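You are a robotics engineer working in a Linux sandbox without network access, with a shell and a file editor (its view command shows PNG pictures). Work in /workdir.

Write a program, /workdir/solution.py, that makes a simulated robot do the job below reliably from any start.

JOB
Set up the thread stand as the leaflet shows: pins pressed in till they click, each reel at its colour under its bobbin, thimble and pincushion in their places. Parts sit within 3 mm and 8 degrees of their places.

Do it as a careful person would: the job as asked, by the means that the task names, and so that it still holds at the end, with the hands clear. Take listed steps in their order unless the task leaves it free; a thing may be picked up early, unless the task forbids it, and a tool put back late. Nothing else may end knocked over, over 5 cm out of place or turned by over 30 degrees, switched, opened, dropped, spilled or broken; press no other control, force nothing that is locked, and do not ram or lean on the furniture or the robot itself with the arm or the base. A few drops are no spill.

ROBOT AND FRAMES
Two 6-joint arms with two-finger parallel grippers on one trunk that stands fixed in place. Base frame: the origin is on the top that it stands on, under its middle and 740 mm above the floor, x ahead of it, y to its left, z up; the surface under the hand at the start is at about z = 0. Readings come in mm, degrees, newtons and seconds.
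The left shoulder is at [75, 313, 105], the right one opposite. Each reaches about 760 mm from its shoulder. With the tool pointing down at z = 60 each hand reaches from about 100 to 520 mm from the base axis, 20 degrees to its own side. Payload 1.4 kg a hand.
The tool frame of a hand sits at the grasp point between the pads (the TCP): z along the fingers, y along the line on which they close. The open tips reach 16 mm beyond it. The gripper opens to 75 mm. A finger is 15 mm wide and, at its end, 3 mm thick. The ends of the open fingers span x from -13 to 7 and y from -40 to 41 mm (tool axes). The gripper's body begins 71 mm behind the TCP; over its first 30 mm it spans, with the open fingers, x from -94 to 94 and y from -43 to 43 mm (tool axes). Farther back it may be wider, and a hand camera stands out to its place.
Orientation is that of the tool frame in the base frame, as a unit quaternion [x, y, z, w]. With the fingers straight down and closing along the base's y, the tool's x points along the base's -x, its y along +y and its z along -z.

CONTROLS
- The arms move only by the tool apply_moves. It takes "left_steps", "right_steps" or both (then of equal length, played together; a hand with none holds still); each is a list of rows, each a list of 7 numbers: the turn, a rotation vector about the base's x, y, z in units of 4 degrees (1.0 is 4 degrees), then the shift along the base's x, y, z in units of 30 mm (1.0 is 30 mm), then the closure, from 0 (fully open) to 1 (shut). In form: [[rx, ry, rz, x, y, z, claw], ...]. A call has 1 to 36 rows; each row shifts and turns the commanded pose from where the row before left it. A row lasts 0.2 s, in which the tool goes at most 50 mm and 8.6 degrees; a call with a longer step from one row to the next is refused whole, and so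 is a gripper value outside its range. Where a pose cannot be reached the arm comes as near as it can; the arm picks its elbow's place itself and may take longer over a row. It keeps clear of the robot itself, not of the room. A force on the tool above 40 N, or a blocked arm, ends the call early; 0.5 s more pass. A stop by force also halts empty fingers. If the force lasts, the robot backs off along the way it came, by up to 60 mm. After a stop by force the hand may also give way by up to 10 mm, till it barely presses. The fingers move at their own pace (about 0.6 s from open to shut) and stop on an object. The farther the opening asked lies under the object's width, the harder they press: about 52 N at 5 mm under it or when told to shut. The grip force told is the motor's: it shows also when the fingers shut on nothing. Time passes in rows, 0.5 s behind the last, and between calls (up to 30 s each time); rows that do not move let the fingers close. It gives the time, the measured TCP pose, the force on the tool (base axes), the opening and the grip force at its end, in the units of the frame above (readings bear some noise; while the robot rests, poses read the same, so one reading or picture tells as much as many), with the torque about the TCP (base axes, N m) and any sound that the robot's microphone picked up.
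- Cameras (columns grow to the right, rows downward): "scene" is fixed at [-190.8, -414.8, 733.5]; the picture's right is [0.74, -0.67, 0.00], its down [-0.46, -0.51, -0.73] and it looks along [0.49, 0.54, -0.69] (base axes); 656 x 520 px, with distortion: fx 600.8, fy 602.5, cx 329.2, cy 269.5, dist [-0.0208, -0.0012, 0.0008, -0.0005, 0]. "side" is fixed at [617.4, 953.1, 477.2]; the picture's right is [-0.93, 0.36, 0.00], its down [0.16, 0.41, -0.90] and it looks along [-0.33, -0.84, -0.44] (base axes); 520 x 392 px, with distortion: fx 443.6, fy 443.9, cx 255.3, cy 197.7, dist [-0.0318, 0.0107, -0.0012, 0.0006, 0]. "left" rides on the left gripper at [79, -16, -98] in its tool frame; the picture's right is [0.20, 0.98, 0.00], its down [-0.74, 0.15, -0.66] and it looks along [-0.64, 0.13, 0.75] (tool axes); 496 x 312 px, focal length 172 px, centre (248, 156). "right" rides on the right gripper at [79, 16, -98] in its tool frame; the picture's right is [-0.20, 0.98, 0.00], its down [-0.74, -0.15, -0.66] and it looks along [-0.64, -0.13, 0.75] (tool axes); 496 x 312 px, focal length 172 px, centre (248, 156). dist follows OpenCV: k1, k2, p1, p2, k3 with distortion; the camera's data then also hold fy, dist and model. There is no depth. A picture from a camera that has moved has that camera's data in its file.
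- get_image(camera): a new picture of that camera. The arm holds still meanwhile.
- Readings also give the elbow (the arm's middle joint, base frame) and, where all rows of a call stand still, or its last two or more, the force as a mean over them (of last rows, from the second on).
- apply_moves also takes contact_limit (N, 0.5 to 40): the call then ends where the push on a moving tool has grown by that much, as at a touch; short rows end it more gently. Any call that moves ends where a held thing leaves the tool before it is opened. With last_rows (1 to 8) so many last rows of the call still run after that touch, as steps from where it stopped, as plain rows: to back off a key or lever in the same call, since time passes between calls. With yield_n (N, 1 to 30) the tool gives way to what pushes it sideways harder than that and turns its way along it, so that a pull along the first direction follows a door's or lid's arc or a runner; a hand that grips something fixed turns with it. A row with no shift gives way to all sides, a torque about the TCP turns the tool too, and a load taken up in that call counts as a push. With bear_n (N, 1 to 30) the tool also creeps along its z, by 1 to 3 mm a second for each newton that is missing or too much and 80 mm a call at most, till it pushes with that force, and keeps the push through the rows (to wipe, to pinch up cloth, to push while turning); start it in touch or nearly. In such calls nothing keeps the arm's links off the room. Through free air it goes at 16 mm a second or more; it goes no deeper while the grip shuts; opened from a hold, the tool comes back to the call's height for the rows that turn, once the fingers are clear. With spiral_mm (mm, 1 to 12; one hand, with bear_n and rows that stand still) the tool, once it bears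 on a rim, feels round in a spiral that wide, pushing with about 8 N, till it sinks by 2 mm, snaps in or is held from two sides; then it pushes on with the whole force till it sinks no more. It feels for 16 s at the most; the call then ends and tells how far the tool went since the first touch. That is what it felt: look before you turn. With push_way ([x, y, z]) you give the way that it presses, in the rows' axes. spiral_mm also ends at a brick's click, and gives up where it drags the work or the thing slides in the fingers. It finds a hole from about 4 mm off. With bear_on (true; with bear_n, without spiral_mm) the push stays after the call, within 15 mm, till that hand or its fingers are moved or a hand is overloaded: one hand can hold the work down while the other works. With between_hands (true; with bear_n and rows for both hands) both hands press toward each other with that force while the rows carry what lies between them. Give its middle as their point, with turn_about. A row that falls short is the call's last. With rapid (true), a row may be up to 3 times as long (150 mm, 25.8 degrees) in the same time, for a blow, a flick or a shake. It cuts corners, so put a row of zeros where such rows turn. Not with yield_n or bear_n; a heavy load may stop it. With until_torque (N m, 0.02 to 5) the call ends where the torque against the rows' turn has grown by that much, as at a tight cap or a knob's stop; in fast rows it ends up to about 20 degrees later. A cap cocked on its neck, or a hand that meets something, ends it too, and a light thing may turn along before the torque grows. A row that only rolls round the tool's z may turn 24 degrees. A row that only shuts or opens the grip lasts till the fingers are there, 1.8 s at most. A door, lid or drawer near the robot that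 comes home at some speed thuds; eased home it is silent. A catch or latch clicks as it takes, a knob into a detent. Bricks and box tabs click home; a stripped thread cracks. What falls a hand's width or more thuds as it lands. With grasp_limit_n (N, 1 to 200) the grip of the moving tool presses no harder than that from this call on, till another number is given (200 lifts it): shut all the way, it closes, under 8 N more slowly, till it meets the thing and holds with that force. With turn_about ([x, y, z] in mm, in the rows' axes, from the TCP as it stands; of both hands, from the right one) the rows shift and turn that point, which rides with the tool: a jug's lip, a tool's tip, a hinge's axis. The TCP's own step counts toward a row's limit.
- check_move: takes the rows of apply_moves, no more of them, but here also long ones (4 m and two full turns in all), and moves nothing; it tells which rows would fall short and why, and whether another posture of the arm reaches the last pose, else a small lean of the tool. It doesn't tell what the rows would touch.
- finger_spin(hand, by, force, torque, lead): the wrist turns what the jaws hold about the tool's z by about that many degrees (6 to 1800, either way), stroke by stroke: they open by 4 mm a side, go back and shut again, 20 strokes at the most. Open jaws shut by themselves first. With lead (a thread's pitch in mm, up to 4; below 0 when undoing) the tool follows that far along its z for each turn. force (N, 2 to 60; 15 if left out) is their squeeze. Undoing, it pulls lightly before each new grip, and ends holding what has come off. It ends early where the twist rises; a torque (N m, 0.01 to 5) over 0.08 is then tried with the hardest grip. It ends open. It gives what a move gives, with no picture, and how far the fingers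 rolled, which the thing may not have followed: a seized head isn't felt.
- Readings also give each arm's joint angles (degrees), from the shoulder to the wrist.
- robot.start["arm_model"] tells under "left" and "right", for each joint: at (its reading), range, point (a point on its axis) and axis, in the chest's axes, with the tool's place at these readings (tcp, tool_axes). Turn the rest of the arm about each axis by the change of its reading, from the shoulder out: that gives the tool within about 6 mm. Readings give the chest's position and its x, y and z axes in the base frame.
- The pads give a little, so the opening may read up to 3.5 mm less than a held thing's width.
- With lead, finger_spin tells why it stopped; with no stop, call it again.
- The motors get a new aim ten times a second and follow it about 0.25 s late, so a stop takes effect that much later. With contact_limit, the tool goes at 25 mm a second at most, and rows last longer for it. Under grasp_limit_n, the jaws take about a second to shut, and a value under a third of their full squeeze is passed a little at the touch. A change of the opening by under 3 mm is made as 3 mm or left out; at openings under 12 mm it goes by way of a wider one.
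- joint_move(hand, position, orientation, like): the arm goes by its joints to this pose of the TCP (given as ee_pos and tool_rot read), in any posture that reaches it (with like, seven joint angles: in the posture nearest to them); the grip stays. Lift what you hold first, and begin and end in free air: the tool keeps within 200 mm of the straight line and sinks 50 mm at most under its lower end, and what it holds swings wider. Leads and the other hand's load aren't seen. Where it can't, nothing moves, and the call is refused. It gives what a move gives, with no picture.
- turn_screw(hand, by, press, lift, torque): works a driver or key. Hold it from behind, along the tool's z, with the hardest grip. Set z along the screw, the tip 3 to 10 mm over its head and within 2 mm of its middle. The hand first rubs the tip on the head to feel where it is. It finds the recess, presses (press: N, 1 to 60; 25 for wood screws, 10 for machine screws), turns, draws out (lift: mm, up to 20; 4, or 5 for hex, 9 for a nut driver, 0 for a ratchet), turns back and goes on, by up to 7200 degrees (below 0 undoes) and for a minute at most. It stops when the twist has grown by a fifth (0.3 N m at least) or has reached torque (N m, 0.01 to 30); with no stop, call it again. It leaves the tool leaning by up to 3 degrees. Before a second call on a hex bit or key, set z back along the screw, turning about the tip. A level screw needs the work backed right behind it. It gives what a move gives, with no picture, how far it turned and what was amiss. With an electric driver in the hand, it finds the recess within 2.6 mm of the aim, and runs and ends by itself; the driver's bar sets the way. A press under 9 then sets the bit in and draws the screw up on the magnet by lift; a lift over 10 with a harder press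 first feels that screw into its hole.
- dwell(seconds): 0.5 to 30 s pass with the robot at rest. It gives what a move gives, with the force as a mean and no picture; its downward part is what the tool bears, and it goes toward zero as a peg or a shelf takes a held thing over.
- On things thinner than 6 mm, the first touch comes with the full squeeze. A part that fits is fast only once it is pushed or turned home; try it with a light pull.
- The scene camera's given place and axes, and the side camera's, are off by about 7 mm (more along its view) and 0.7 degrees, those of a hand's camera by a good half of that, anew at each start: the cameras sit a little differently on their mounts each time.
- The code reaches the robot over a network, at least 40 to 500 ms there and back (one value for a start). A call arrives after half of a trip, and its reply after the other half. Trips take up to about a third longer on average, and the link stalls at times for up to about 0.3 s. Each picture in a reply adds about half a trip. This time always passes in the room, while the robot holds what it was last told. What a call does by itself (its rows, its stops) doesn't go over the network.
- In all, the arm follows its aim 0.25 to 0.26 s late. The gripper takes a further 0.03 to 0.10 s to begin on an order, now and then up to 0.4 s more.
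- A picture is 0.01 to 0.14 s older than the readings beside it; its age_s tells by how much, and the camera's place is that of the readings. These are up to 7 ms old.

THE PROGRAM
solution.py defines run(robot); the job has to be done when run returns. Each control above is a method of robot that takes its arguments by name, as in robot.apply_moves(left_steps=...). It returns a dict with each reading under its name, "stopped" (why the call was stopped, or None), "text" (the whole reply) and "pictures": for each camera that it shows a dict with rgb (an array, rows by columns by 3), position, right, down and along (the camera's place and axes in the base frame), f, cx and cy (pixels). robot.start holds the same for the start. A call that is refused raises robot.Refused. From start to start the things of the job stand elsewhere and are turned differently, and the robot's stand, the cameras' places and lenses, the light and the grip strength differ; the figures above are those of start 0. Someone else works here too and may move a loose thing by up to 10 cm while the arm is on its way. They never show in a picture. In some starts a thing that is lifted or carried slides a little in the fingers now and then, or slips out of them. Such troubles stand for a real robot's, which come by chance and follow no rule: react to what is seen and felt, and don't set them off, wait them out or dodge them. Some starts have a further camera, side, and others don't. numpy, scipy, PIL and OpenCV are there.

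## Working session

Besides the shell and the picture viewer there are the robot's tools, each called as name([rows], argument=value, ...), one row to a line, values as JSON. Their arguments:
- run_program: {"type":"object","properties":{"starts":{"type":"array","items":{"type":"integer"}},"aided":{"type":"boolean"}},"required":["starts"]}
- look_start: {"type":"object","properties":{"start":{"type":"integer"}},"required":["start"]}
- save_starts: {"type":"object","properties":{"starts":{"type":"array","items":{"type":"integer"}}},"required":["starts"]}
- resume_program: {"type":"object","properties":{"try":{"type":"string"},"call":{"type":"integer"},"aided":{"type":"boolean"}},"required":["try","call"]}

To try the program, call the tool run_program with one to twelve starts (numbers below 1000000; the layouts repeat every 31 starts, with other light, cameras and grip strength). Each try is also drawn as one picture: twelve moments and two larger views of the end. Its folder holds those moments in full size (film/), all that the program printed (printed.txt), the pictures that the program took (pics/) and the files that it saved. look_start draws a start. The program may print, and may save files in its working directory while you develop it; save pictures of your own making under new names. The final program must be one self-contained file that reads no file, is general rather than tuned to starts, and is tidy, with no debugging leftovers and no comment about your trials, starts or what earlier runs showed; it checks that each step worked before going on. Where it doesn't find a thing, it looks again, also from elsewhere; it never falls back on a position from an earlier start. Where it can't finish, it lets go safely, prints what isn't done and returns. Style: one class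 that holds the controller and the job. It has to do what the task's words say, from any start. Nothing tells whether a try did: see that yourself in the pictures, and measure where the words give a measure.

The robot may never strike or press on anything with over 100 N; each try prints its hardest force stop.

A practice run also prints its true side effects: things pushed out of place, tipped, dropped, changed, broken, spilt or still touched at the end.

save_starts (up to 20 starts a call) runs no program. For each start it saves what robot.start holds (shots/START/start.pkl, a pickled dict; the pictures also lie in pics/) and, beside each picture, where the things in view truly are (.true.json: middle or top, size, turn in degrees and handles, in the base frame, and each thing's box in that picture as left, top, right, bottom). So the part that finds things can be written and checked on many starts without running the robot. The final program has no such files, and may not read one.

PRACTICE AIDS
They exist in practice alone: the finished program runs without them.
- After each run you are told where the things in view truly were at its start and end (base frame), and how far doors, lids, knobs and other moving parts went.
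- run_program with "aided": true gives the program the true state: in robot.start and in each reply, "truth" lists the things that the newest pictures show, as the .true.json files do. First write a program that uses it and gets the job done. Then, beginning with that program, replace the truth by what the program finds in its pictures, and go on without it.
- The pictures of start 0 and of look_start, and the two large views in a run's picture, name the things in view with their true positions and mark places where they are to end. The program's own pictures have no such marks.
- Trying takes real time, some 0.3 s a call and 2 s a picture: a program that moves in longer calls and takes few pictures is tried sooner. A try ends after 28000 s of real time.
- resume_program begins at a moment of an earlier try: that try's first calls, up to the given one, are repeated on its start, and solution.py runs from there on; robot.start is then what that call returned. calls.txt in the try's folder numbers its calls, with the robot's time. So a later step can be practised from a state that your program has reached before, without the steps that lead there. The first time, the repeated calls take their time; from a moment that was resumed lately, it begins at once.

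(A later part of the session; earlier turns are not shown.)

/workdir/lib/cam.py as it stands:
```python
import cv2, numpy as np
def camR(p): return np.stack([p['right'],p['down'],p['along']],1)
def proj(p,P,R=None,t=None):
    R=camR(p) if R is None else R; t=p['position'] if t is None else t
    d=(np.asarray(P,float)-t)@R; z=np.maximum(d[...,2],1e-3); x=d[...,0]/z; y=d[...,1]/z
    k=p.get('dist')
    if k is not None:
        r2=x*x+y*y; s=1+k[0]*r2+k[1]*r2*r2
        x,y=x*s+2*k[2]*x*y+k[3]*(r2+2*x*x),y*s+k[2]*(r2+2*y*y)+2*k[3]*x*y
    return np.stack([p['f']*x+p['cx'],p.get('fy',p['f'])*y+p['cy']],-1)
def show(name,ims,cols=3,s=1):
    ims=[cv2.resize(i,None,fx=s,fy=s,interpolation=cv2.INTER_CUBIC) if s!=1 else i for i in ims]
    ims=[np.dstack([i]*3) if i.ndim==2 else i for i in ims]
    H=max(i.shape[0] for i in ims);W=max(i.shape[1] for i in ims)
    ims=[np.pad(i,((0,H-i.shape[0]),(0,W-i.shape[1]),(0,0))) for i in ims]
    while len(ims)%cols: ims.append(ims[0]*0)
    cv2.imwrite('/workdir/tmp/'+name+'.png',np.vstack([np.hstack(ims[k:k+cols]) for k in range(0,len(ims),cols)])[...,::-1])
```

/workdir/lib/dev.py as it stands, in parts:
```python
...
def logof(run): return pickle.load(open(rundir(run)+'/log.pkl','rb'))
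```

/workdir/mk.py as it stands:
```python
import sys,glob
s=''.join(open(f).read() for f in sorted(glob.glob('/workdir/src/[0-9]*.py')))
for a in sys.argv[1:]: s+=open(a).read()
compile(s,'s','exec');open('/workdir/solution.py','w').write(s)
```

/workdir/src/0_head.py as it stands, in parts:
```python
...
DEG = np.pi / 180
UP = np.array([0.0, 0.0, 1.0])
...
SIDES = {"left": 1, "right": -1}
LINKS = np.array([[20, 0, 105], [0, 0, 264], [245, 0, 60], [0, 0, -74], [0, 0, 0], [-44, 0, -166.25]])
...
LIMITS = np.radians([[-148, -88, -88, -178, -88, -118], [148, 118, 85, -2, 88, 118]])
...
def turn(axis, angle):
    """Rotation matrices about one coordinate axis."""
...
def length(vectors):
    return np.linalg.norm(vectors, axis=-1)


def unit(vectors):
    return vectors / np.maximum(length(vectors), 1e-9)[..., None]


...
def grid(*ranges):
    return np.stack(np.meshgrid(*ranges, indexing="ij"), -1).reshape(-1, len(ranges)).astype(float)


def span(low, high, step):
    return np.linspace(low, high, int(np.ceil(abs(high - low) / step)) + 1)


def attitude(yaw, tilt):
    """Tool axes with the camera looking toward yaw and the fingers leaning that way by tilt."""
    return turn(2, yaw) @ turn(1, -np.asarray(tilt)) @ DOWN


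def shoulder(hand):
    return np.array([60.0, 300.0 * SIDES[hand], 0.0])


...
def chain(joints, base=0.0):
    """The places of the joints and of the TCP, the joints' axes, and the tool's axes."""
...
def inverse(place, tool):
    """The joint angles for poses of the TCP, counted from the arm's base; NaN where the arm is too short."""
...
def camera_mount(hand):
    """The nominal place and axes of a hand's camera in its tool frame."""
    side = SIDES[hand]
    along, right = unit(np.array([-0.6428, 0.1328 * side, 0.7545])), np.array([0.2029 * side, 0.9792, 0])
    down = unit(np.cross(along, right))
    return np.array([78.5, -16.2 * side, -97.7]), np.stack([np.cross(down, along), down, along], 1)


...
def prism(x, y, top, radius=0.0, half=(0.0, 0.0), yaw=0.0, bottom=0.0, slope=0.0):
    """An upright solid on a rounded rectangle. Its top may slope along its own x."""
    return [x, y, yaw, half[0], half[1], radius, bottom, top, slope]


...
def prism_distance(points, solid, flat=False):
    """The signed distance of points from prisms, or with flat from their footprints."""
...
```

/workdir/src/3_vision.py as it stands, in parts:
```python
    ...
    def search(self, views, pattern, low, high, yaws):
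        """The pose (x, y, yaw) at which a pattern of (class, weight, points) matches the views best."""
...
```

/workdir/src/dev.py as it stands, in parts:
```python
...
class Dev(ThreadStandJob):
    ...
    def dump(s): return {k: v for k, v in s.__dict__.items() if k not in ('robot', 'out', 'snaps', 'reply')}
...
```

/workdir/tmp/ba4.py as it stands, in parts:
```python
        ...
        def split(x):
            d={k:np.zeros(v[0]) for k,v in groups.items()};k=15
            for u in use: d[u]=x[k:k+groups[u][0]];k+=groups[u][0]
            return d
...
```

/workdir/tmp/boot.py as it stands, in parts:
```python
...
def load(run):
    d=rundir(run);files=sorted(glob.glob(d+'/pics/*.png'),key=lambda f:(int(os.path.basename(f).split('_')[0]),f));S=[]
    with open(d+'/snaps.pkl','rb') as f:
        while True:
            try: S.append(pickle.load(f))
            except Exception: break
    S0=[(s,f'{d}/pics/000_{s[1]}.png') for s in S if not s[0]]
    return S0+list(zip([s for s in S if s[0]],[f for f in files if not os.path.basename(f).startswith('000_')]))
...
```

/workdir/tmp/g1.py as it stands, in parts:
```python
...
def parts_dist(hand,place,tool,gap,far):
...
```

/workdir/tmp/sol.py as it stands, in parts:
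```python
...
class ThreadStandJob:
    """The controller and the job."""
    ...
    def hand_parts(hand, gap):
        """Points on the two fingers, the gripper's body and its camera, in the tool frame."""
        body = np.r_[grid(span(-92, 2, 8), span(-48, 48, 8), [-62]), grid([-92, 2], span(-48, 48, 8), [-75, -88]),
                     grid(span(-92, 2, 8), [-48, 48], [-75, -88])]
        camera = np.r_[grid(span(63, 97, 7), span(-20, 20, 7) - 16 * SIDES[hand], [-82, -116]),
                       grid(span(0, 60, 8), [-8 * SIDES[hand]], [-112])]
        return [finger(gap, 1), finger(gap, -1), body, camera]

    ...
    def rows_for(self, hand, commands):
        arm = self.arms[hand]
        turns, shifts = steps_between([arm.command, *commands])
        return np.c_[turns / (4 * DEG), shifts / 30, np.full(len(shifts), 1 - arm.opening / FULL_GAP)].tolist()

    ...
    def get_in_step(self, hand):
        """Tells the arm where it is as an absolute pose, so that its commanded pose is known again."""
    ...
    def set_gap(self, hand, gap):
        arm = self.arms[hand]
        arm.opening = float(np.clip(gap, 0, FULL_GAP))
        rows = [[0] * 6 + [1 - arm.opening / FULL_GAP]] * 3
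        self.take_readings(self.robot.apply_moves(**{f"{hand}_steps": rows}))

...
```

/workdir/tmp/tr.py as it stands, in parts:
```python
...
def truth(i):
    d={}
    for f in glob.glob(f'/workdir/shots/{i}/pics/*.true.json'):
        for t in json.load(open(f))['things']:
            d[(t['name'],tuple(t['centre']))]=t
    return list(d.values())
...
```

```bash
cd /workdir && cat > tmp/g9.py <<'E'
import sys,re;sys.path[:0]=['/workdir/lib','/workdir/tmp']
from dev import *
from g1 import parts_dist
from collections import Counter
C=Counter();k=0
for run,g in (('017_start0',75),('017_start1',75),('018_start0',0)):
    for hand,mast,tool,gap,line,n0,text in pickle.load(open(f'runs/{run}/guard.pkl','rb')):
        m=re.search(r'short: row ([\d, .]+) \(row (\d+): ([^;]*); short by ([\d.]+) mm and ([\d.]+) degrees; ([^;)]*)',text)
        if not m: continue
        rows=[int(a) for a in re.findall(r'\d+',m[1])];i=rows[0]-1-n0
        if i<1: continue
        contiguous=rows==list(range(rows[0],rows[0]+len(rows)));toend=rows[-1]==n0+len(line)
        d=float(parts_dist(hand,line[i],tool,g,None)[1][0].split()[1])+float(m[4])
        C[g,mast,d>10,contiguous,toend or len(rows)>=12,m[6][:20]]+=1
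        if d>20 and k<6: k+=1;print(d,n0,len(line),text)
for k in sorted(C): print(k,C[k])
E
python tmp/g9.py
```

```text
21.0 11 23 left hand would fall short: row 18, 19, 20, 21, 22, 23, 24, 25, 26, 27, 28, 29, 30, 31, 32, 33, 34 (row 18: the arm would meet the robot's body; short by 5.0 mm and 0.0 degrees; no clear posture reaches the last pose from here; it does with the tool turned by [-11.0, -28.0, -2.0] degrees about the base axes)
32.0 11 23 left hand would fall short: row 22, 23, 24, 25, 26, 27, 28, 29, 30, 31, 32, 33, 34 (row 22: the arm would meet the robot's body; short by 5.0 mm and 0.0 degrees; no clear posture reaches the last pose from here; it does with the tool turned by [-12.0, -2.0, 9.0] degrees about the base axes)
23.0 11 23 left hand would fall short: row 20, 21, 22, 23, 24, 25, 26, 27, 28, 29, 30, 31, 32, 33, 34 (row 20: the arm would meet the robot's body; short by 4.0 mm and 0.0 degrees; no clear posture reaches the last pose from here)
21.0 11 23 left hand would fall short: row 17, 18, 19, 20, 21, 22, 23, 24, 25, 26, 27, 28, 29, 30, 31, 32, 33, 34 (row 17: the arm would meet the robot's body; short by 6.0 mm and 0.0 degrees; no clear posture reaches the last pose from here)
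36.0 11 23 left hand would fall short: row 15, 16, 17, 18, 19, 20, 21, 22, 23, 24, 25, 26, 27, 28, 29, 30, 31, 32, 33, 34 (row 15: the arm would meet the robot's body; short by 5.0 mm and 0.0 degrees; no clear posture reaches the last pose from here)
33.0 11 23 left hand would fall short: row 18, 19, 20, 21, 22, 23, 24, 25, 26, 27, 28, 29, 30, 31, 32, 33, 34 (row 18: the arm would meet the robot's body; short by 5.0 mm and 0.0 degrees; no clear posture reaches the last pose from here; it does with the tool turned by [3.0, -12.0, -9.0] degrees about the base axes)
(0, 0, False, True, False, 'no clear posture rea') 1
(0, 0, False, True, True, 'no clear posture rea') 19
(0, 0, True, True, True, 'no clear posture rea') 7
(0, 1, False, True, True, 'no clear posture rea') 9
(0, 1, True, True, True, 'no clear posture rea') 2
(75, 0, False, False, False, 'no clear posture rea') 4
(75, 0, False, True, False, 'no clear posture rea') 3
(75, 0, False, True, True, 'no clear posture rea') 274
(75, 0, True, False, False, 'no clear posture rea') 4
(75, 0, True, False, True, 'no clear posture rea') 1
(75, 0, True, True, True, 'no clear posture rea') 90
(75, 1, False, True, True, 'no clear posture rea') 261
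(75, 1, True, True, True, 'no clear posture rea') 12
```

```bash
cd /workdir && cat > tmp/g10.py <<'E'
import sys,re;sys.path[:0]=['/workdir/lib','/workdir/tmp']
from dev import *
from g1 import parts_dist
from scipy.spatial import cKDTree
D=[]
for run,g in (('017_start0',75),('017_start1',75),('018_start0',0)):
    for hand,mast,tool,gap,line,n0,text in pickle.load(open(f'runs/{run}/guard.pkl','rb')):
        m=re.search(r'\(row (\d+): ([^;]*); short by ([\d.]+) mm',text)
        if not m: p,hit=line[-1],False
        else:
            i=int(m[1])-1-n0
            if i<1 or 'body' not in m[2]: continue
            p,hit=line[i]+unit(line[0]-line[1])*float(m[3]),True
        q,r=parts_dist(hand,p,tool,g,None)
        D.append((hand,mast,tool,g,p,hit,float(r[0].split()[1]),r[0].split()[0]))
pickle.dump(D,open('tmp/guardD.pkl','wb'))
D=[d for d in D if not d[1]]
un=np.array([d[5] and d[6]>9 for d in D]);print(len(D),un.sum())
C=grid(span(-140,140,14),span(-140,140,14),span(-60,260,16))
for fr in ('base','basem','l1','l1m','l2'):
    F=[]
    for hand,_,tool,g,p,hit,d,_ in D:
        q=inverse(p-shoulder(hand),tool);P=p-shoulder(hand)+np.concatenate(ThreadStandJob.hand_parts(hand,g)[:3])[::2]@tool.T
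        if fr[0]=='l': P=P@turn(2,q[0])
        if fr=='l2': P=(P-LINKS[0])@turn(1,q[1])+LINKS[0]
        if fr[-1]=='m': P=P*[1,SIDES[hand],1]
        F.append(cKDTree(P).query(C)[0])
    F=np.array(F);r=np.percentile(F,1.5,axis=0);left=un.copy();out=[]
    for _ in range(4):
        sc=((F[left]-r)<6).sum(0);b=sc.argmax();out.append((C[b].round(),r[b].round(),sc[b]));left&=F[:,b]-r[b]>=6
    print(fr,out)
E
python tmp/g10.py
```

```text
454 100
base [(array([  42., -140.,   84.]), np.float64(5.0), np.int64(22)), (array([ 42., 112.,  68.]), np.float64(5.0), np.int64(20)), (array([ 70., -98.,  84.]), np.float64(4.0), np.int64(11)), (array([-98.,  98., -60.]), np.float64(65.0), np.int64(10))]
basem [(array([ 14., 126.,  52.]), np.float64(3.0), np.int64(22)), (array([  42., -112.,   68.]), np.float64(5.0), np.int64(19)), (array([28., 98., 52.]), np.float64(10.0), np.int64(15)), (array([-42., 126.,  52.]), np.float64(4.0), np.int64(13))]
l1 [(array([126.,  14.,  68.]), np.float64(3.0), np.int64(33)), (array([112., -28.,  84.]), np.float64(3.0), np.int64(17)), (array([112.,  28.,  52.]), np.float64(3.0), np.int64(13)), (array([ 98., -84.,  20.]), np.float64(6.0), np.int64(11))]
l1m [(array([126.,  14.,  68.]), np.float64(3.0), np.int64(35)), (array([112., -56.,  52.]), np.float64(3.0), np.int64(18)), (array([140.,  14., 100.]), np.float64(3.0), np.int64(15)), (array([112.,  42.,  84.]), np.float64(4.0), np.int64(10))]
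l2 [(array([112.,   0.,  68.]), np.float64(3.0), np.int64(23)), (array([112.,  56.,  52.]), np.float64(3.0), np.int64(20)), (array([126.,  14.,   4.]), np.float64(3.0), np.int64(13)), (array([112., -56., 100.]), np.float64(4.0), np.int64(11))]
```

```bash
cd /workdir && cat tmp/tr.py tmp/t5.py; cat > tmp/t6.py <<'E'
import sys,re;sys.path[:0]=['/workdir/lib','/workdir/tmp']
from dev import *
for s in range(31):
    T=truth(s);o=[]
    for n,t in T.items() if isinstance(T,dict) else [(t['name'],t) for t in T]:
        p=np.array(t.get('middle',t.get('top')),float)
        d=[length((p-c)[:2]) for c in (0,shoulder('left'),shoulder('right'))]
        if d[0]<110 or min(d[1:])<135: o.append('%s %s %s%.0f'%(' '.join(n.split()[::len(n.split())-1]),p[:2].round(),'MLR'[np.argmin(d)],min(d)))
    if o: print(s,'; '.join(o))
E
python tmp/t6.py
```

```text
import json,glob,pickle,numpy as np
def truth(i):
    d={}
    for f in glob.glob(f'/workdir/shots/{i}/pics/*.true.json'):
        for t in json.load(open(f))['things']:
            d[(t['name'],tuple(t['centre']))]=t
    return list(d.values())
if __name__=='__main__':
  names={}
  for i in range(40):
    T=truth(i)
    s=pickle.load(open(f'/workdir/shots/{i}/start.pkl','rb'))
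    st=[t for t in T if t['name']=='thread stand'][0]
    pins=[t['centre'][:2] for t in T if 'pin' in t['name'].split()]
    print(i,len(T),st['centre'],st['yaw'],st['size'],pins,list(s['pictures'])[3:],s['pictures']['scene']['position'])
    for t in T: names.setdefault(t['name'],[]).append(t['centre']+t['size'])
  for n,v in names.items():
    v=np.array(v);print(n,len(v),v.min(0),v.max(0))
import sys;sys.path[:0]=['/workdir/lib']
from dev import *
def load(i):
    old=pickle.load(open(f'/workdir/tmp/world{i}.pkl','rb'));s=pickle.load(open(f'/workdir/shots/{i}/start.pkl','rb'))
    J=ThreadStandJob(Record(start=s));J.state=old['state']
    for k in ('stand','holder','leaflet'): getattr(J,k).known=True;J.widen(J.frame_pose(getattr(J,k))[0],200)
    for t,o in zip(J.parts,old['parts']): t.own.known=o.own.known
    for t in J.things:
        if t.frame.known: J.widen(J.middle_of(t),200)
    return J
if __name__=='__main__':
  for i in map(int,sys.argv[1:]):
    J=load(i);out='%d %d '%tuple(J.parking(h)[0]/DEG for h in SIDES);t0=time.time()
    jobs=[(t,J.seat_at(t.kind,h)) for T in (J.pins,J.reels,J.bobbins) for t,h in zip(T,HOLES)]+[(J.cushion,J.seat_at('pincushion',RECESS)),(J.thimble,J.seat_at('thimble',PEG))]
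    for n,(t,seat) in enumerate(jobs):
        if n%6==0: out+=' |'
        if not t.frame.known: out+=' ?'
        else:
            p=J.plan(t,*J.pose_of(t),seat)
            out+=' X' if p.cost==np.inf else ' %s%d'%(p.hand[0],round(np.degrees(np.arctan2(-p.tool[2,0],-p.tool[2,2]))))+('~' if p.cost>=DETOUR else '!' if p.cost>10 else '')
        t.frame,t.foot,t.done=J.stand,seat.point,True
    print(i,out,'%d'%(time.time()-t0),flush=True)Traceback (most recent call last):
  File "/workdir/tmp/t6.py", line 7, in <module>
    d=[length((p-c)[:2]) for c in (0,shoulder('left'),shoulder('right'))]
              ~~~~~^^^^
IndexError: invalid index to scalar variable.
```

```bash
cd /workdir && sed -i "s/t.get('middle',t.get('top'))/t['centre']/" tmp/t6.py && python tmp/t6.py; python - <<'E'
import sys;sys.path[:0]=['/workdir/lib','/workdir/tmp']
from tr import *
print(truth(0)[:2])
E
```

```text
0 red bobbin [ 24. -76.] M80; steel thimble [145. 373.] L112
2 steel thimble [181. 310.] L121
3 steel thimble [156. 303.] L96
5 red bobbin [-94.  15.] M95; yellow bobbin [ 28. -73.] M78; green bobbin [136. 245.] L94
6 green bobbin [ 97. -23.] M100; purple bobbin [ 136. -233.] R101
7 purple bobbin [  1. -90.] M90
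8 purple bobbin [ 123. -228.] R96
9 red bobbin [ 111. -419.] R129; green bobbin [ 111. -232.] R85; steel thimble [68. 66.] M95; red pincushion [166. 224.] L130
10 green bobbin [ 166. -337.] R112
11 purple bobbin [71. 26.] M76
12 red bobbin [ 147. -335.] R94; red pincushion [191. 280.] L133
13 yellow bobbin [ 144. -224.] R113; green bobbin [101.  38.] M108; blue reel [146. 271.] L91; purple bobbin [ 87. -14.] M88
14 purple bobbin [ 80. -52.] M95; steel thimble [144. 271.] L89
15 red bobbin [ 154. -328.] R98
16 green bobbin [ 190. -318.] R131; pink reel [125. 395.] L115; red pincushion [160. 289.] L101
17 green bobbin [ 108. -365.] R81
18 green bobbin [103. -16.] M104; steel thimble [167. 332.] L112
19 green bobbin [80. 71.] M107
20 green bobbin [-16.  72.] M74; steel thimble [121. 365.] L89
21 steel thimble [137. 353.] L93
22 red bobbin [ 144. -198.] R132; purple bobbin [ 84. -41.] M93
23 purple bobbin [ 133. -398.] R122
25 steel thimble [127. 255.] L81
26 red pincushion [104.   4.] M104
27 purple bobbin [62. 54.] M82; steel thimble [141. 392.] L123
28 red bobbin [ 61. -88.] M107; steel thimble [148. 239.] L107
29 green reel [159. 258.] L108; steel thimble [ 95. -17.] M97
30 red pincushion [157. 267.] L102
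[{'name': 'thread stand', 'centre': [313.0, 216.0, 24.0], 'size': [270.0, 147.0, 48.0], 'yaw': 174.0, 'tilt': 0, 'foot_top_z': [0.0, 48.0], 'box': [0, 0, 102, 192]}, {'name': 'red cotton reel', 'centre': [500.0, 475.0, 21.0], 'size': [30.0, 29.0, 42.0], 'yaw': 40.0, 'tilt': 0, 'foot_top_z': [0.0, 42.0], 'box': [204, 200, 222, 227]}]
```

```bash
cd /workdir && cat > tmp/x_guard3.py <<'E'

def main(s):
    hand = 'left' if s.robot.start['left_ee_pos'][1] > 400 else 'right'
    s.get_in_step(hand); s.set_gap(hand, 33); arm = s.arms[hand]; out = []; t0 = time.time()
    for bearing in (0, 50):
      for h, tilts in ((2.5, (-15, -25, -35)), (10, (-35, -41)), (25, (-40, -48))):
        for tilt in tilts:
          for rel in (-75, -50, -35, -20, -10, 0, 10, 20, 35, 50, 75):
            b = bearing * SIDES[hand] * DEG; d = np.array([np.cos(b), np.sin(b), 0])
            tool = attitude(b + rel * DEG, tilt * DEG)
            low = min(tool[2] @ [7, 0, 16], tool[2] @ [-13, 0, 16])
            pad = tool @ [-3, 0, 11]
            Rs = np.arange(130, 58, -3.)
            line = [d * r - pad * [1, 1, 0] + (h - low) * UP for r in Rs]
            Q = inverse(np.array(line), tool)
            ok = np.cumprod(np.isfinite(Q).all(1) & (Q > LIMITS[0] + DEG).all(1) & (Q < LIMITS[1] - DEG).all(1)).sum()
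            far = inverse(line[0] + 60 * d + 20 * UP, tool)
            if ok < 3 or not np.isfinite(far).all(): out.append((bearing, h, tilt, rel, None)); continue
            far = np.clip(far, LIMITS[0] + 2 * DEG, LIMITS[1] - 2 * DEG)
            path = [*np.linspace(arm.command, far, 7)[1:], (far + Q[0]) / 2, *Q[:ok]]
            text = s.robot.check_move(**{hand + '_steps': s.rows_for(hand, path)})['text']
            out.append((bearing, h, tilt, rel, (Rs[:ok], np.array(line) + shoulder(hand), tool, text)))
    pickle.dump((hand, out), open('guard.pkl', 'wb')); print(len(out), time.time() - t0)
Dev.main = main
E
python mk.py src/dev.py tmp/x_guard3.py
```

```text
(no output)
```

run_program(starts=[0,1])

```text
start 0: the program ran to its end; ended at 26 s after 156 calls; force stops 0; side effects: none; picture: runs/019_start0/film.png
truly, at the start (base frame, mm): thread stand middle [313.0, 216.0, 24.0], turned 174.0 degrees; red cotton reel middle [500.0, 475.0, 21.0], turned 40.0 degrees; red wound bobbin middle [24.0, -76.0, 6.0], turned -153.0 degrees; yellow cotton reel middle [248.0, 429.0, 21.0], turned 73.0 degrees; yellow wound bobbin middle [266.0, -85.0, 6.0], turned -110.0 degrees; green cotton reel middle [377.0, 500.0, 21.0], turned 87.0 degrees; green wound bobbin middle [225.0, 85.0, 6.0], turned -89.0 degrees; blue cotton reel middle [322.0, 370.0, 21.0], turned 65.0 degrees; blue wound bobbin middle [242.0, -42.0, 6.0], turned -119.0 degrees; purple cotton reel middle [411.0, 427.0, 21.0], turned 94.0 degrees; purple wound bobbin middle [88.0, 87.0, 6.0], turned 45.0 degrees; pink cotton reel middle [345.0, 582.0, 21.0], turned -160.0 degrees; pink wound bobbin middle [311.0, 87.0, 6.0], turned -68.0 degrees; steel thimble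 middle [145.0, 373.0, 11.0], turned -79.0 degrees; red pincushion middle [249.0, 493.0, 19.0], turned -66.0 degrees; brass reel pin middle [415.0, 26.0, 48.0], turned -106.0 degrees
truly, at the end (base frame, mm): thread stand middle [313.0, 216.0, 24.0], turned 174.0 degrees; red cotton reel middle [500.0, 475.0, 21.0], turned 40.0 degrees; red wound bobbin middle [24.0, -76.0, 6.0], turned -153.0 degrees; yellow cotton reel middle [248.0, 429.0, 21.0], turned 73.0 degrees; yellow wound bobbin middle [266.0, -85.0, 6.0], turned -110.0 degrees; green cotton reel middle [377.0, 500.0, 21.0], turned 87.0 degrees; green wound bobbin middle [225.0, 85.0, 6.0], turned -89.0 degrees; blue cotton reel middle [322.0, 370.0, 21.0], turned 65.0 degrees; blue wound bobbin middle [242.0, -42.0, 6.0], turned -119.0 degrees; purple cotton reel middle [411.0, 427.0, 21.0], turned 94.0 degrees; purple wound bobbin middle [88.0, 87.0, 6.0], turned 45.0 degrees; pink cotton reel middle [345.0, 582.0, 21.0], turned -160.0 degrees; pink wound bobbin middle [311.0, 87.0, 6.0], turned -68.0 degrees; steel thimble middle [145.0, 373.0, 11.0], turned -79.0 degrees; red pincushion middle [249.0, 493.0, 19.0], turned -66.0 degrees; brass reel pin middle [415.0, 26.0, 48.0], turned -106.0 degrees
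154 28.22547221183777

start 1: the program ran to its end; ended at 17 s after 156 calls; force stops 0; side effects: none; picture: runs/019_start1/film.png
truly, at the start (base frame, mm): thread stand middle [260.0, 124.0, 24.0], turned 17.0 degrees; red cotton reel middle [447.0, 253.0, 21.0], turned 3.0 degrees; red wound bobbin middle [221.0, -119.0, 6.0], turned -11.0 degrees; yellow cotton reel middle [391.0, 400.0, 21.0], turned -130.0 degrees; yellow wound bobbin middle [305.0, -241.0, 6.0], turned 171.0 degrees; green cotton reel middle [294.0, 431.0, 21.0], turned -147.0 degrees; green wound bobbin middle [195.0, -72.0, 6.0], turned 151.0 degrees; blue cotton reel middle [272.0, 329.0, 21.0], turned -104.0 degrees; blue wound bobbin middle [282.0, -168.0, 6.0], turned 140.0 degrees; purple cotton reel middle [384.0, 336.0, 21.0], turned 144.0 degrees; purple wound bobbin middle [110.0, -55.0, 6.0], turned -1.0 degrees; pink cotton reel middle [234.0, 550.0, 21.0], turned 18.0 degrees; pink wound bobbin middle [370.0, -17.0, 6.0], turned 14.0 degrees; steel thimble middle [309.0, 276.0, 11.0], turned 60.0 degrees; red pincushion middle [197.0, 406.0, 19.0], turned -88.0 degrees; brass reel pin middle [371.0, -135.0, 48.0], turned -58.0 degrees
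truly, at the end (base frame, mm): thread stand middle [260.0, 124.0, 24.0], turned 17.0 degrees; red cotton reel middle [447.0, 253.0, 21.0], turned 3.0 degrees; red wound bobbin middle [221.0, -119.0, 6.0], turned -11.0 degrees; yellow cotton reel middle [391.0, 400.0, 21.0], turned -130.0 degrees; yellow wound bobbin middle [305.0, -241.0, 6.0], turned 171.0 degrees; green cotton reel middle [294.0, 431.0, 21.0], turned -147.0 degrees; green wound bobbin middle [195.0, -72.0, 6.0], turned 151.0 degrees; blue cotton reel middle [272.0, 329.0, 21.0], turned -104.0 degrees; blue wound bobbin middle [282.0, -168.0, 6.0], turned 140.0 degrees; purple cotton reel middle [384.0, 336.0, 21.0], turned 144.0 degrees; purple wound bobbin middle [110.0, -55.0, 6.0], turned -1.0 degrees; pink cotton reel middle [234.0, 550.0, 21.0], turned 18.0 degrees; pink wound bobbin middle [370.0, -17.0, 6.0], turned 14.0 degrees; steel thimble middle [309.0, 276.0, 11.0], turned 60.0 degrees; red pincushion middle [197.0, 406.0, 19.0], turned -88.0 degrees; brass reel pin middle [371.0, -135.0, 48.0], turned -58.0 degrees
154 25.10889220237732
```

```bash
cd /workdir && cat > tmp/g11.py <<'E'
import sys,re;sys.path[:0]=['/workdir/lib','/workdir/tmp']
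from dev import *
from g1 import parts_dist
for s in (0,1):
    hand,out=pickle.load(open(f'runs/019_start{s}/guard.pkl','rb'));print(hand);T={}
    for b,h,tilt,rel,r in out:
        if r is None: T.setdefault((b,h,tilt),[]).append('   -    ');continue
        Rs,line,tool,text=r;m=re.search(r'\(row (\d+): ([^;]*); short by ([\d.]+) mm',text)
        if not m: R,p,c=Rs[-1],line[-1],'j'
        else:
            i=int(m[1])-8
            if i<0: T.setdefault((b,h,tilt),[]).append('   >    ');continue
            R,p,c=Rs[i]+float(m[3]),line[i]+unit(line[0]-line[1])*float(m[3]),''
        a,d=parts_dist(hand,p,tool,33,None)[1][0].split()
        T.setdefault((b,h,tilt),[]).append('%3d%1s%1s%-3s'%(R,c,a[0],d))
    for k,v in T.items(): print('%2d %2d %3d'%k,' '.join(v))
E
python tmp/g11.py
```

```text
left
 0  2 -15  98 b-7  116 c-6  135 c-8  138 c-9  139 c-3  134 c-6  118 c-17 100 c-18  73 c-18  80 f-3   99 b-6 
 0  2 -25  88 c-7  113 c0   115 c-7  115 c-6  115 c-2  103 c-10  97 c-13  85 c-14  67 c-14  61jc-11  88 b-4 
 0  2 -35  95 c-1  102 c-6   97 c-14  94 c-10  85 c-14  85 c-13  82 c-15  73 c-18  61jc-13  61jc-5   73 f-3 
 0 10 -35  94 c2    99 c-8   95 c-15  85 c-16  85 c-12  85 c-11  79 c-16  67 c-21  61jc-13  61jc-3   78 f-4 
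 0 10 -41  94 c2    91 c-11  84 c-14  82 c-8   79 c-7   73 c-11  67 c-17  61jc-19  61jc-12  61jc-4   69 f-3 
 0 25 -40  87 c-2   88 c-7   85 c-11  82 c-8   82 c-6   73 c-9   67 c-12  61jc-11  61jc-6   65 f1    80 f-5 
 0 25 -48  87 c-3   83 c-13  77 c-13  73 c-10  67 c-12  67 c-11  61jc-14  61jc-12  61jc-7   65 c3    71 f-4 
50  2 -15  97 b-8  115 c-7  135 c-8  138 c-9  140 c-2  134 c-6  118 c-17 102 c-18 110 c4   114 f12  120 f10 
50  2 -25  82 c-11 106 c-5  115 c-7  115 c-6  106 c-9  109 c-5   99 c-12  97 c-7  104 c9   112 f10  121 f9  
50  2 -35  94 c-2   97 c-10  94 c-17  94 c-10  92 c-8   88 c-10  90 c-8   94 c-1  100 f7   108 f6   122 f7  
50 10 -35  88 c-3   97 c-9   94 c-15  88 c-13  90 c-8   90 c-7   94 c-3   96 c1   100 f9   107 f10  119 f10 
50 10 -41  94 c2    88 c-13  82 c-16  82 c-8   86 c-2   89 c2    93 c5    96 f8    99 f8   105 f8   120 f8  
50 25 -40  88 c-1   88 c-7   82 c-12  88 c-5   96 c2    98 c4   100 c6   101 c9    99 c16  102 f21  116 f22 
50 25 -48  93 c2    82 c-13  82 c-11  88 c-1   95 c6    98 c9   100 c10  100 c12   99 c16  102 f19  116 f18 
right
 0  2 -15 100 b-5   79 f-3   73 c-18  98 c-19 118 c-17 134 c-6  140 c-2  138 c-9  135 c-8  115 c-7   99 b-6 
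 0  2 -25  88 b-4   64 c-9   68 c-14  85 c-14  98 c-12 103 c-10 116 c-1  116 c-5  116 c-7  112 c-0   88 c-7 
 0  2 -35  73 f-3   61jc-5   61jc-13  73 c-18  82 c-15  85 c-13  85 c-14  94 c-10  97 c-14 101 c-7   95 c-1 
 0 10 -35  79 f-3   61jc-3   61jc-13  68 c-20  79 c-16  85 c-11  85 c-12  85 c-16  94 c-15  99 c-8   94 c2  
 0 10 -41  70 f-3   61jc-4   61jc-12  61jc-19  68 c-16  73 c-11  79 c-7   82 c-8   83 c-15  90 c-11  94 c2  
 0 25 -40  80 f-5   66 f2    61jc-6   61jc-11  68 c-11  73 c-9   82 c-6   82 c-8   85 c-11  88 c-7   87 c-2 
 0 25 -48  71 f-4   66 c3    61jc-7   61jc-12  61jc-14  68 c-10  68 c-11  73 c-10  76 c-13  82 c-13  88 c-2 
50  2 -15 120 f10  114 f12  110 c4   103 c-17 118 c-17 134 c-6  140 c-2  138 c-9  134 c-8  104 c-15  97 b-8 
50  2 -25 121 f9   112 f10  105 f10   98 c-6   99 c-12 110 c-4  113 c-3  113 c-7  116 c-7  104 c-6   86 c-8 
50  2 -35 122 f7   108 f6   100 f7    95 c-1   91 c-7   89 c-9   93 c-7   94 c-10  97 c-14 100 c-8   94 c-2 
50 10 -35 119 f10  107 f10  100 f9    97 c2    94 c-3   91 c-6   90 c-8   92 c-10  95 c-15  97 c-9   86 c-4 
50 10 -41 120 f8   106 f8   100 f9    97 f9    94 c6    90 c3    86 c-2   83 c-7   84 c-14  91 c-11  94 c2  
50 25 -40 117 f22  102 f21  100 c16  100 c8   100 c6    99 c5    96 c2    92 c-3   87 c-10  86 c-8   86 c-3 
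50 25 -48 117 f18  102 f19  100 c17  100 c12  100 c10   99 c10   95 c6    92 c1    86 c-9   80 c-14  93 c2  
```

```bash
cd /workdir && cat > tmp/g12.py <<'E'
import sys,re;sys.path[:0]=['/workdir/lib','/workdir/tmp']
from dev import *
from scipy.optimize import least_squares
D=[(h,t,g,p,hit) for h,m,t,g,p,hit,_,_ in pickle.load(open('tmp/guardD.pkl','rb'))]
for s in (0,1):
    hand,out=pickle.load(open(f'runs/019_start{s}/guard.pkl','rb'))
    for b,h,tilt,rel,r in out:
        if r is None: continue
        Rs,line,tool,text=r;m=re.search(r'\(row (\d+): ([^;]*); short by ([\d.]+) mm',text)
        if not m: D.append((hand,tool,33,line[-1],False))
        elif int(m[1])>=8: D.append((hand,tool,33,line[int(m[1])-8]+unit(line[0]-line[1])*float(m[3]),True))
hit=np.array([d[4] for d in D]);side=np.array([SIDES[d[0]] for d in D]);S=np.array([shoulder(d[0]) for d in D])
T=np.array([d[1] for d in D]);P=np.array([d[3] for d in D]);Q=inverse(P-S,T);pl,ax,_=chain(Q,S)
F=np.array([np.concatenate(ThreadStandJob.hand_parts(d[0],d[2])[:3])[::2] for d in D]);F=P[:,None]+F@np.swapaxes(T,1,2)
names='cx cy cz cr c2x c2z c2r u0 u1 u2 u3 hx hy z0 z1 rc w1 w2 w3 fa foot cap neck tube lean x0 u0x u0z'.split()
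x0=np.array([80,16,-98,20,30,-112,8,52,40,37,37,38,100,10,70,41,44,44,34,48,50,45,34,23,-33,0,0,0.]);sd=np.full(len(x0),12.);sd[names.index('z1')]=40
def dist(x,full=False):
    v=dict(zip(names,x));out={}
    at=lambda a,b,c:P+(T@np.stack([0*side+a,b*-side,0*side+c],1)[...,None])[...,0]
    balls=[(at(v['cx'],v['cy'],v['cz']),v['cr'],'cam'),(at(v['c2x'],8,v['c2z']),v['c2r'],'bar'),(at(-44,0,-205),v['w1'],'w1'),(at(-44,0,-166),v['w2'],'w2'),(at(-44,0,-120),v['w3'],'w3')]
    fore=[(pl[:,2]+(pl[:,3]-pl[:,2])*s,v['fa'],'fore') for s in (.4,.6,.8,1)]
    rad=np.c_[np.cos(Q[:,0]),np.sin(Q[:,0]),0*side]
    up=[(pl[:,1]+(pl[:,2]-pl[:,1])*k/6+(k==0)*(rad*v['u0x']+UP*v['u0z']),v['u%d'%min(k,3)]) for k in range(5)]
    def fields(X):
        L=X-S[:,None];r={}
        r['upper']=np.min([length(X-c[:,None])-rr for c,rr in up],0)
        r['col']=prism_distance(L,prism(0,0,130,v['rc']))
        r['tent']=np.min([prism_distance(L,prism(0,0,v['z0']+(v['z1']-v['z0'])*s,v['rc']*s,(v['hx']*(1-s),v['hy']*(1-s)))) for s in (0,.2,.4,.6,.8)],0)
        r['foot']=np.min([prism_distance(X,prism(0,0,45,v['foot'])),prism_distance(X,prism(0,0,62,v['cap'])),prism_distance(X,prism(0,0,100,v['neck']))],0)
        r['tube']=np.where(X[...,2]>100,np.hypot((X[...,0]-v['x0']-v['lean']/100*(X[...,2]-60))*.95,X[...,1])-v['tube'],99)
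        return r
    for k,f in fields(F).items(): out['hand/'+k]=f.min(1)
    for c,r,n in balls+fore:
        for k,f in fields(c[:,None]).items():
            if n=='fore' and k=='upper': continue
            out[n+'/'+k]=np.minimum(out.get(n+'/'+k,99),f[:,0]-r)
    A=np.array(list(out.values()))
    return (A.min(0),np.array(list(out))[A.argmin(0)]) if full else A.min(0)
def res(x):
    d=dist(x)-3;r=np.where(d<0,d/2,np.where(hit,np.sqrt(np.log1p((d/3)**2)),0))
    return np.r_[r,(x-x0)/sd*2]
x=least_squares(res,x0,diff_step=None,x_scale=5,max_nfev=14).x
print(dict(zip(names,x.round().astype(int).tolist())))
d,w=dist(x,True)
for k in sorted(set(w)):
    m=(w==k)&hit
    if m.sum()>2: print(k,m.sum(),np.percentile(d[m],[0,10,50,75,90,100]).round(),d[(w==k)&~hit].min(initial=99).round())
E
timeout 570 python tmp/g12.py
```

```text
{'cx': 86, 'cy': 20, 'cz': -111, 'cr': 15, 'c2x': 30, 'c2z': -112, 'c2r': 8, 'u0': 49, 'u1': 39, 'u2': 31, 'u3': 35, 'hx': 45, 'hy': 97, 'z0': 2, 'z1': 78, 'rc': 3, 'w1': 44, 'w2': 36, 'w3': 34, 'fa': 42, 'foot': 45, 'cap': 33, 'neck': 23, 'tube': 15, 'lean': -41, 'x0': 18, 'u0x': -6, 'u0z': -4}
cam/foot 10 [ 2.  3.  9. 11. 17. 61.] -2.0
cam/tent 4 [ 5.  6.  8. 17. 32. 42.] 99.0
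cam/tube 10 [ 2.  4.  5.  6. 10. 11.] 3.0
cam/upper 259 [-2.  2.  5.  7.  9. 44.] -0.0
fore/tube 14 [16. 17. 18. 19. 21. 22.] 1.0
hand/foot 197 [-7.  3. 11. 15. 19. 38.] -6.0
hand/tent 259 [-5.  1. 11. 19. 26. 47.] -7.0
hand/tube 36 [-1.  3.  8. 14. 19. 30.] -1.0
hand/upper 163 [ 0.  4. 13. 17. 22. 41.] -4.0
w1/tube 15 [-1.  6. 13. 21. 27. 46.] 0.0
```

```bash
cd /workdir && python - <<'E'
s=open('tmp/g12.py').read()
i=s.index("names=");s=s[:i]+'''
names='a b c0 c1 u0 u1 u2 u3 u0x u0z uy hx hy z0 z1 rc foot cap neck tube lean x0 w1 w2 w3 fa'.split()
x0=np.array([18,18,0,23,50,38,32,32,0,0,0,38,100,10,70,38,50,45,34,23,-33,0,44,44,34,48.]);sd=np.full(len(x0),6.);sd[names.index('z1')]=30
CM={h:camera_mount(h) for h in SIDES};CP=np.array([CM[d[0]][0] for d in D]);CA=np.array([CM[d[0]][1] for d in D])
G=grid([-1,-.5,0,.5,1],[-1,-.5,0,.5,1],[0,.5,1])
def dist(x,full=False):
    v=dict(zip(names,x));out={}
    at=lambda a,b,c:P+(T@np.stack([0*side+a,b*-side,0*side+c],1)[...,None])[...,0]
    C=G*[v['a'],v['b'],-(v['c1']-v['c0'])]-[0,0,v['c0']];C=CP[:,None]+C@np.swapaxes(CA,1,2);C=P[:,None]+C@np.swapaxes(T,1,2)
    balls=[(at(-44,0,-205),v['w1'],'w1'),(at(-44,0,-166),v['w2'],'w2'),(at(-44,0,-120),v['w3'],'w3')]
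    fore=[(pl[:,2]+(pl[:,3]-pl[:,2])*s,v['fa'],'fore') for s in (.4,.6,.8,1)]
    rad=np.c_[np.cos(Q[:,0]),np.sin(Q[:,0]),0*side]
    up=[(pl[:,1]+(pl[:,2]-pl[:,1])*k/6+(k==0)*(rad*v['u0x']+UP*v['u0z'])+v['uy']*np.cross(UP,rad),v['u%d'%min(k,3)]) for k in range(5)]
    def fields(X):
        L=X-S[:,None];r={}
        r['upper']=np.min([length(X-c[:,None])-rr for c,rr in up],0)
        r['col']=prism_distance(L,prism(0,0,130,v['rc']))
        r['tent']=np.min([prism_distance(L,prism(0,0,v['z0']+(v['z1']-v['z0'])*s,v['rc']*s,(v['hx']*(1-s),v['hy']*(1-s)))) for s in (0,.25,.5,.75)],0)
        r['foot']=np.min([prism_distance(X,prism(0,0,45,v['foot'])),prism_distance(X,prism(0,0,62,v['cap'])),prism_distance(X,prism(0,0,100,v['neck']))],0)
        r['tube']=np.where(X[...,2]>100,np.hypot((X[...,0]-v['x0']-v['lean']/100*(X[...,2]-60))*.95,X[...,1])-v['tube'],99)
        return r
    for k,f in fields(F[:,::2]).items(): out['hand/'+k]=f.min(1)
    for k,f in fields(C).items(): out['cam/'+k]=f.min(1)
    for c,r,n in balls+fore:
        for k,f in fields(c[:,None]).items():
            if n=='fore' and k=='upper': continue
            out[n+'/'+k]=np.minimum(out.get(n+'/'+k,99),f[:,0]-r)
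    A=np.array(list(out.values()))
    return (A.min(0),np.array(list(out))[A.argmin(0)]) if full else A.min(0)
def res(x):
    d=dist(x)-3;r=np.where((d<0)|hit,np.sign(d)*np.sqrt(np.log1p((d/2.5)**2))*np.where(d<0,1.5,1),0)
    return np.r_[r,(x-x0)/sd*2]
x=least_squares(res,x0,x_scale=5,max_nfev=25).x
print(dict(zip(names,x.round().astype(int).tolist())))
d,w=dist(x,True)
for k in sorted(set(w)):
    m=(w==k)&hit
    if m.sum()>2: print(k,m.sum(),np.percentile(d[m],[0,10,50,75,90,100]).round(),d[(w==k)&~hit].min(initial=99).round())
'''
open('tmp/g13.py','w').write(s)
E
timeout 570 python tmp/g13.py
```

```text
{'a': 9, 'b': 10, 'c0': 7, 'c1': 23, 'u0': 47, 'u1': 40, 'u2': 31, 'u3': 33, 'u0x': -2, 'u0z': -2, 'uy': 0, 'hx': 40, 'hy': 107, 'z0': 12, 'z1': 108, 'rc': 39, 'foot': 49, 'cap': 36, 'neck': 29, 'tube': 18, 'lean': -34, 'x0': 9, 'w1': 44, 'w2': 40, 'w3': 32, 'fa': 45}
cam/foot 9 [ 2.  3.  5.  7. 19. 59.] -2.0
cam/tent 9 [ 2.  6. 17. 21. 23. 28.] 0.0
cam/tube 10 [2. 2. 4. 5. 5. 6.] 2.0
cam/upper 210 [-1.  1.  4.  6.  9. 27.] -0.0
fore/tube 17 [ 3. 13. 17. 18. 18. 21.] -3.0
hand/foot 195 [-7.  0.  8. 12. 15. 36.] -6.0
hand/tent 328 [-11.  -1.   7.  12.  18.  35.] -14.0
hand/tube 38 [-2.  1.  8. 11. 16. 27.] -5.0
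hand/upper 131 [-3.  1. 10. 14. 18. 28.] -7.0
w1/tube 12 [-6.  3.  9. 12. 17. 21.] 1.0
w2/upper 4 [ 4.  7. 17. 20. 21. 22.] -3.0
```

```bash
cd /workdir && cat > tmp/g14.py <<'E'
import sys,re;sys.path[:0]=['/workdir/lib','/workdir/tmp']
from dev import *
log,st=logof('016_51');cmd={}
for n,name,k,r in log:
    if name=='joint_move': cmd[k['hand']]=np.array(k['position'])
    for h in SIDES:
        rows=k.get(h+'_steps')
        if rows is None or name!='apply_moves': continue
        cmd[h]=cmd[h]+np.array(rows)[:,3:6].sum(0)*30
        if n in (536,538,540,542,544): print(n,cmd[h],r[h+'_ee_pos'],re.findall(r'[^\n]*out of reach[^\n]*',r['text']))
print([k for k in log[537][3]])
E
python tmp/g14.py; grep -n "pink reel\|TROUBLE" runs/016_start51/notes.txt | cut -c1-150; grep -B3 -A12 "plan the thimble" runs/016_start48/notes.txt | cut -c1-170 | head -50
```

```text
538 [ 75.16 -75.12 157.62] [39.8, -91.4, 117.4] ["right hand out of reach, approached as far as the arm can: row 29 (row 29: the arm would meet the robot's body; short by 6.0 mm and 2.0 degrees)"]
540 [156.07 -17.63 202.7 ] [39.6, -91.2, 117.5] ["right hand out of reach, approached as far as the arm can: row 5 (row 5: the arm would meet the robot's body; short by 3.0 mm and 0.0 degrees)"]
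542 [120.05  -7.4  216.04] [39.5, -91.0, 117.6] ["right hand out of reach, approached as far as the arm can: row 12 (row 12: the arm would meet the robot's body; short by 3.0 mm and 1.0 degrees)"]
544 [232.42  36.42 240.47] [39.5, -90.9, 117.7] ["right hand out of reach, approached as far as the arm can: row 1 (row 1: the arm would meet the robot's body; short by 6.0 mm and 0.0 degrees)"]
['stopped', 'text', 'time_s', 'left_ee_pos', 'left_tool_rot', 'left_ft_force', 'left_moment', 'left_finger_gap', 'left_grip_force', 'left_joint angles', 'left_elbow', 'right_ee_pos', 'right_tool_rot', 'right_ft_force', 'right_moment', 'right_finger_gap', 'right_grip_force', 'right_joint angles', 'right_elbow', 'right hand out of reach, approached as far as the arm can', "right joints allow a turn about the tool's z of", 'chest position', 'chest axes', 'truth', 'real']
158:#370 plan pink reel 0.01 left [ 0.07  0.16 -0.98] [209.71 672.38   0.  ] [0. 0. 1.]
159:#374 plan pink reel 0.01 left [ 0.04  0.17 -0.98] [134.69 637.42   0.  ] [0. 0. 1.]
214:#520 placed pink reel False 1
216:#521 TROUBLE the right arm finds no clear way None snap
218:#522 TROUBLE the robot is in its own way left hand would fall short: row 30, 31 (row 30: the arm would meet the robot's body; short by 19.0 mm and
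220:#523 TROUBLE the robot is in its own way left hand would fall short: row 28, 29 (row 28: the arm would meet the robot's body; short by 9.0 mm and 
227:#538 TROUBLE the right arm fell short None snap
229:#540 TROUBLE the right arm fell short None snap
231:#542 TROUBLE the right arm fell short None snap
233:#544 TROUBLE the right arm fell short None snap
235:#546 TROUBLE the right arm fell short None snap
#561 down [-0.42  0.64  0.46] [0.3, 0.5, 2.1]
#561 seated [-0.42  0.64  0.46] [-0.6  -0.78 -0.14] 90.75
#564 placed the pincushion True 0
#564 plan the thimble 0.05 right [ 0.04  0.17 -0.98] [101.13 -99.19   0.  ] [0. 0. 1.]
#569 take 23.00 0 [ 0.8  -0.27 -0.33]
#571 take 0 0 [ 0.78 -0.2   0.97]
#572 shut 16.90
#574 load [-2.07  0.13 -0.3   0.48 -0.3  -0.07] 0.60158795
#574 stance 0.03 [-0.86 -0.49 -0.16] [ 0.13  0.09 -0.99]
#576 load [-1.68  0.54 -0.5  -0.82 -0.99  0.05] 0.47505558
#579 load [-1.38  0.22 -0.49 -0.57 -0.85 -0.02] 0.40333462
#579 hover [0. 0. 0.] [-0.1  -0.07 17.88] [ 0.11 -0.32 57.29] 6
#580 dab [ 1.27 -0.54  8.54] [-0.6, 0.1, 1.3]
#581 down [ 0.97 -0.08  1.69] [0.6, 0.6, 0.4]
#581 seated [ 0.97 -0.08  1.69] [-0.86 -0.49 -0.15] 90.92
#584 placed the thimble True 0
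```

```bash
cd /workdir && sed -n 158,216p runs/016_start51/notes.txt | cut -c1-130; grep -n "TROUBLE\|#51[0-9]" runs/016_start48/notes.txt | cut -c1-110 | tail -12; cat runs/016_start48/printed.txt
```

```text
#370 plan pink reel 0.01 left [ 0.07  0.16 -0.98] [209.71 672.38   0.  ] [0. 0. 1.]
#374 plan pink reel 0.01 left [ 0.04  0.17 -0.98] [134.69 637.42   0.  ] [0. 0. 1.]
#380 take 29 0 [ 0.31 -0.07  0.66]
#382 take 0 0 [ 0.45  0.95 -0.85]
#383 shut 28.10
#385 load [ 0.73 -0.17  0.67 -0.38 -0.26  0.08] 0.2100237
#385 stance 0.01 [-0.85  0.49 -0.17] [ 0.15 -0.09 -0.99]
#388 load [-0.14 -0.17  0.08  0.2   0.64 -0.04] 0.34443158
#396 load [-0.32  0.64 -0.68  0.24 -0.07 -0.14] 0.2759048
#396 hover [0. 0. 0.] [11.05 -5.12 68.23] [-2.24  0.13 57.25] 7
#404 load [ 0.54  0.46  0.24  0.21  0.41 -0.1 ] 0.3281642
#404 hover [0. 0. 0.] [ 6.24 -2.34 68.02] [-1.6  -0.3  57.27] 7
#411 load [ 0.09  0.94 -0.45  0.18  0.06 -0.15] 0.32265761
#411 hover [0. 0. 0.] [ 2.67  0.05 67.92] [-1.19 -0.1  57.28] 8
#412 dab [ 3.03 -0.73 61.17] [6.2, -2.1, 5.5]
#421 load [ 0.58 -0.31  0.21  0.39 -0.41 -0.03] 0.36658648
#421 hover [-0.4  0.   0. ] [ 0.87  2.02 68.3 ] [-0.15 -1.22 57.28] 8
#429 load [ 0.04 -0.63  0.18  0.13  0.32  0.02] 0.30689386
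#429 hover [-0.4  0.   0. ] [ 0.57  1.85 68.66] [-0.33 -0.55 57.29] 8
#436 load [ 0.35 -0.1  -0.43  0.17 -0.62  0.01] 0.24611479
#436 hover [-0.4  0.   0. ] [ 0.96  0.39 67.87] [ 0.63 -0.97 57.28] 8
#437 dab [ 0.75 -0.92 62.58] [6.5, -0.7, 2.8]
#441 load [ 0.19  0.98 -0.69 -0.   -0.23 -0.15] 0.30285722
#441 hover [-0.8  0.8  0. ] [ 1.08  1.03 67.59] [-0.44  0.12 57.29] 8
#443 load [ 0.01  1.21 -0.91 -0.66  0.22 -0.01] 0.25105286
#443 hover [-0.8  0.8  0. ] [ 1.02  0.66 67.36] [-0.08 -0.11 57.3 ] 8
#446 load [ 0.35  0.74 -0.43 -0.33 -0.59 -0.02] 0.37792236
#446 hover [-0.8  0.8  0. ] [ 0.69  0.69 67.93] [-0.76  0.4  57.29] 8
#447 dab [ 1.74 -0.56 61.47] [7.0, -1.6, 3.8]
#450 load [ 0.47  0.89 -0.13 -0.55 -0.48 -0.04] 0.33688098
#450 hover [-1.2  0.8  0. ] [ 0.15  0.42 67.25] [-0.26  0.01 57.3 ] 7
#452 load [ 0.23  0.97 -0.27 -0.38 -0.48 -0.13] 0.29480323
#452 hover [-1.2  0.8  0. ] [-0.36  0.2  67.66] [-0.35  0.05 57.29] 7
#453 dab [-0.45 -0.39 64.67] [6.4, -2.2, 3.0]
#462 load [-0.04  0.25  0.31 -0.95 -0.24  0.17] 0.22785734
#462 hover [-0.8  2.   0. ] [ 0.14  1.53 68.25] [ 0.73  0.07 57.29] 7
#463 dab [-0.92  0.65 64.11] [7.5, -1.8, 4.9]
#472 load [ 0.23 -0.69 -0.21 -0.1   0.27  0.12] 0.26341
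#472 hover [0.8 3.2 0. ] [ 0.53  3.1  69.32] [ 0.84 -0.22 57.29] 7
#473 dab [ 0.23  3.44 64.22] [6.3, -2.0, 4.6]
#482 load [-0.07  0.41 -0.39 -0.43 -0.18 -0.03] 0.28583762
#482 hover [-2.4 -2.4  0. ] [-0.24  0.05 68.51] [-0.11 -2.24 57.25] 8
#486 load [ 0.    0.05 -0.05  0.03 -0.33 -0.04] 0.30745882
#486 hover [-2.4 -2.4  0. ] [-1.21 -1.1  67.66] [-0.27 -0.49 57.29] 6
#489 load [-0.6   0.1  -0.78 -1.05 -0.32  0.16] 0.21812935
#489 hover [-2.4 -2.4  0. ] [-1.04 -2.16 67.69] [-0.54 -0.41 57.29] 6
#490 dab [-1.23 -5.33 62.05] [6.0, -2.1, 3.8]
#499 load [-0.95  0.21 -0.71 -0.14  1.14  0.01] 0.26786172
#499 hover [-3.2 -1.2  0. ] [-1.   -2.47 68.15] [-0.77  1.2  57.28] 8
#507 load [-1.04  0.69 -0.34 -1.54  1.53  0.19] 0.31112298
#507 hover [-3.2 -1.2  0. ] [-1.36 -2.47 68.44] [-1.41  1.15 57.27] 8
#515 load [-0.88  1.12 -0.7  -0.63  0.88  0.  ] 0.33224875
#515 hover [-3.2 -1.2  0. ] [-1.46 -1.6  67.58] [-1.09  0.72 57.28] 7
#516 dab [-0.51 -3.69 58.6 ] [6.2, -1.4, 4.8]
#517 down [ 5.42 -8.61 20.49] [5.0, 0.6, 22.3]
#517 seated [ 5.42 -8.61 20.49] [-0.84  0.49 -0.22] 173.45
#520 placed pink reel False 1
#520 plan red bobbin 3.95 right [ 0.35  0.61 -0.71] [-11.96 -82.86   0.  ] [0. 0. 1.]
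#521 TROUBLE the right arm finds no clear way None snap
194:#432 TROUBLE the robot is in its own way right hand would fall short: row 22, 23 (row 22: the arm would me
196:#433 TROUBLE the robot is in its own way right hand would fall short: row 19, 20 (row 19: the arm would me
198:#434 TROUBLE the robot is in its own way right hand would fall short: row 15, 16, 17 (row 15: the arm woul
200:#435 TROUBLE the robot is in its own way right hand would fall short: row 24, 25 (row 24: the arm would me
202:#436 TROUBLE the robot is in its own way right hand would fall short: row 18, 19 (row 18: the arm would me
204:#437 TROUBLE the robot is in its own way right hand would fall short: row 27, 28 (row 27: the arm would me
206:#438 TROUBLE the robot is in its own way right hand would fall short: row 15, 16, 17 (row 15: the arm woul
208:#439 TROUBLE the robot is in its own way right hand would fall short: row 19, 20 (row 19: the arm would me
240:#510 TROUBLE the right arm was stopped stopped in row 9 (right hand): the held thing left the tool; the co
241:#516 plan pink bobbin 0.00 right [ 0.16 -0.07 -0.98] [ 273.58 -381.93    0.  ] [0. 0. 1.]
Not done: green bobbin: the robot is in its own way right hand would fall short: row 19, 20 (row 19: the arm would meet the robot's body; short by 21.0 mm and 1.0 degrees; no clear posture reaches the last pose from here)
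```

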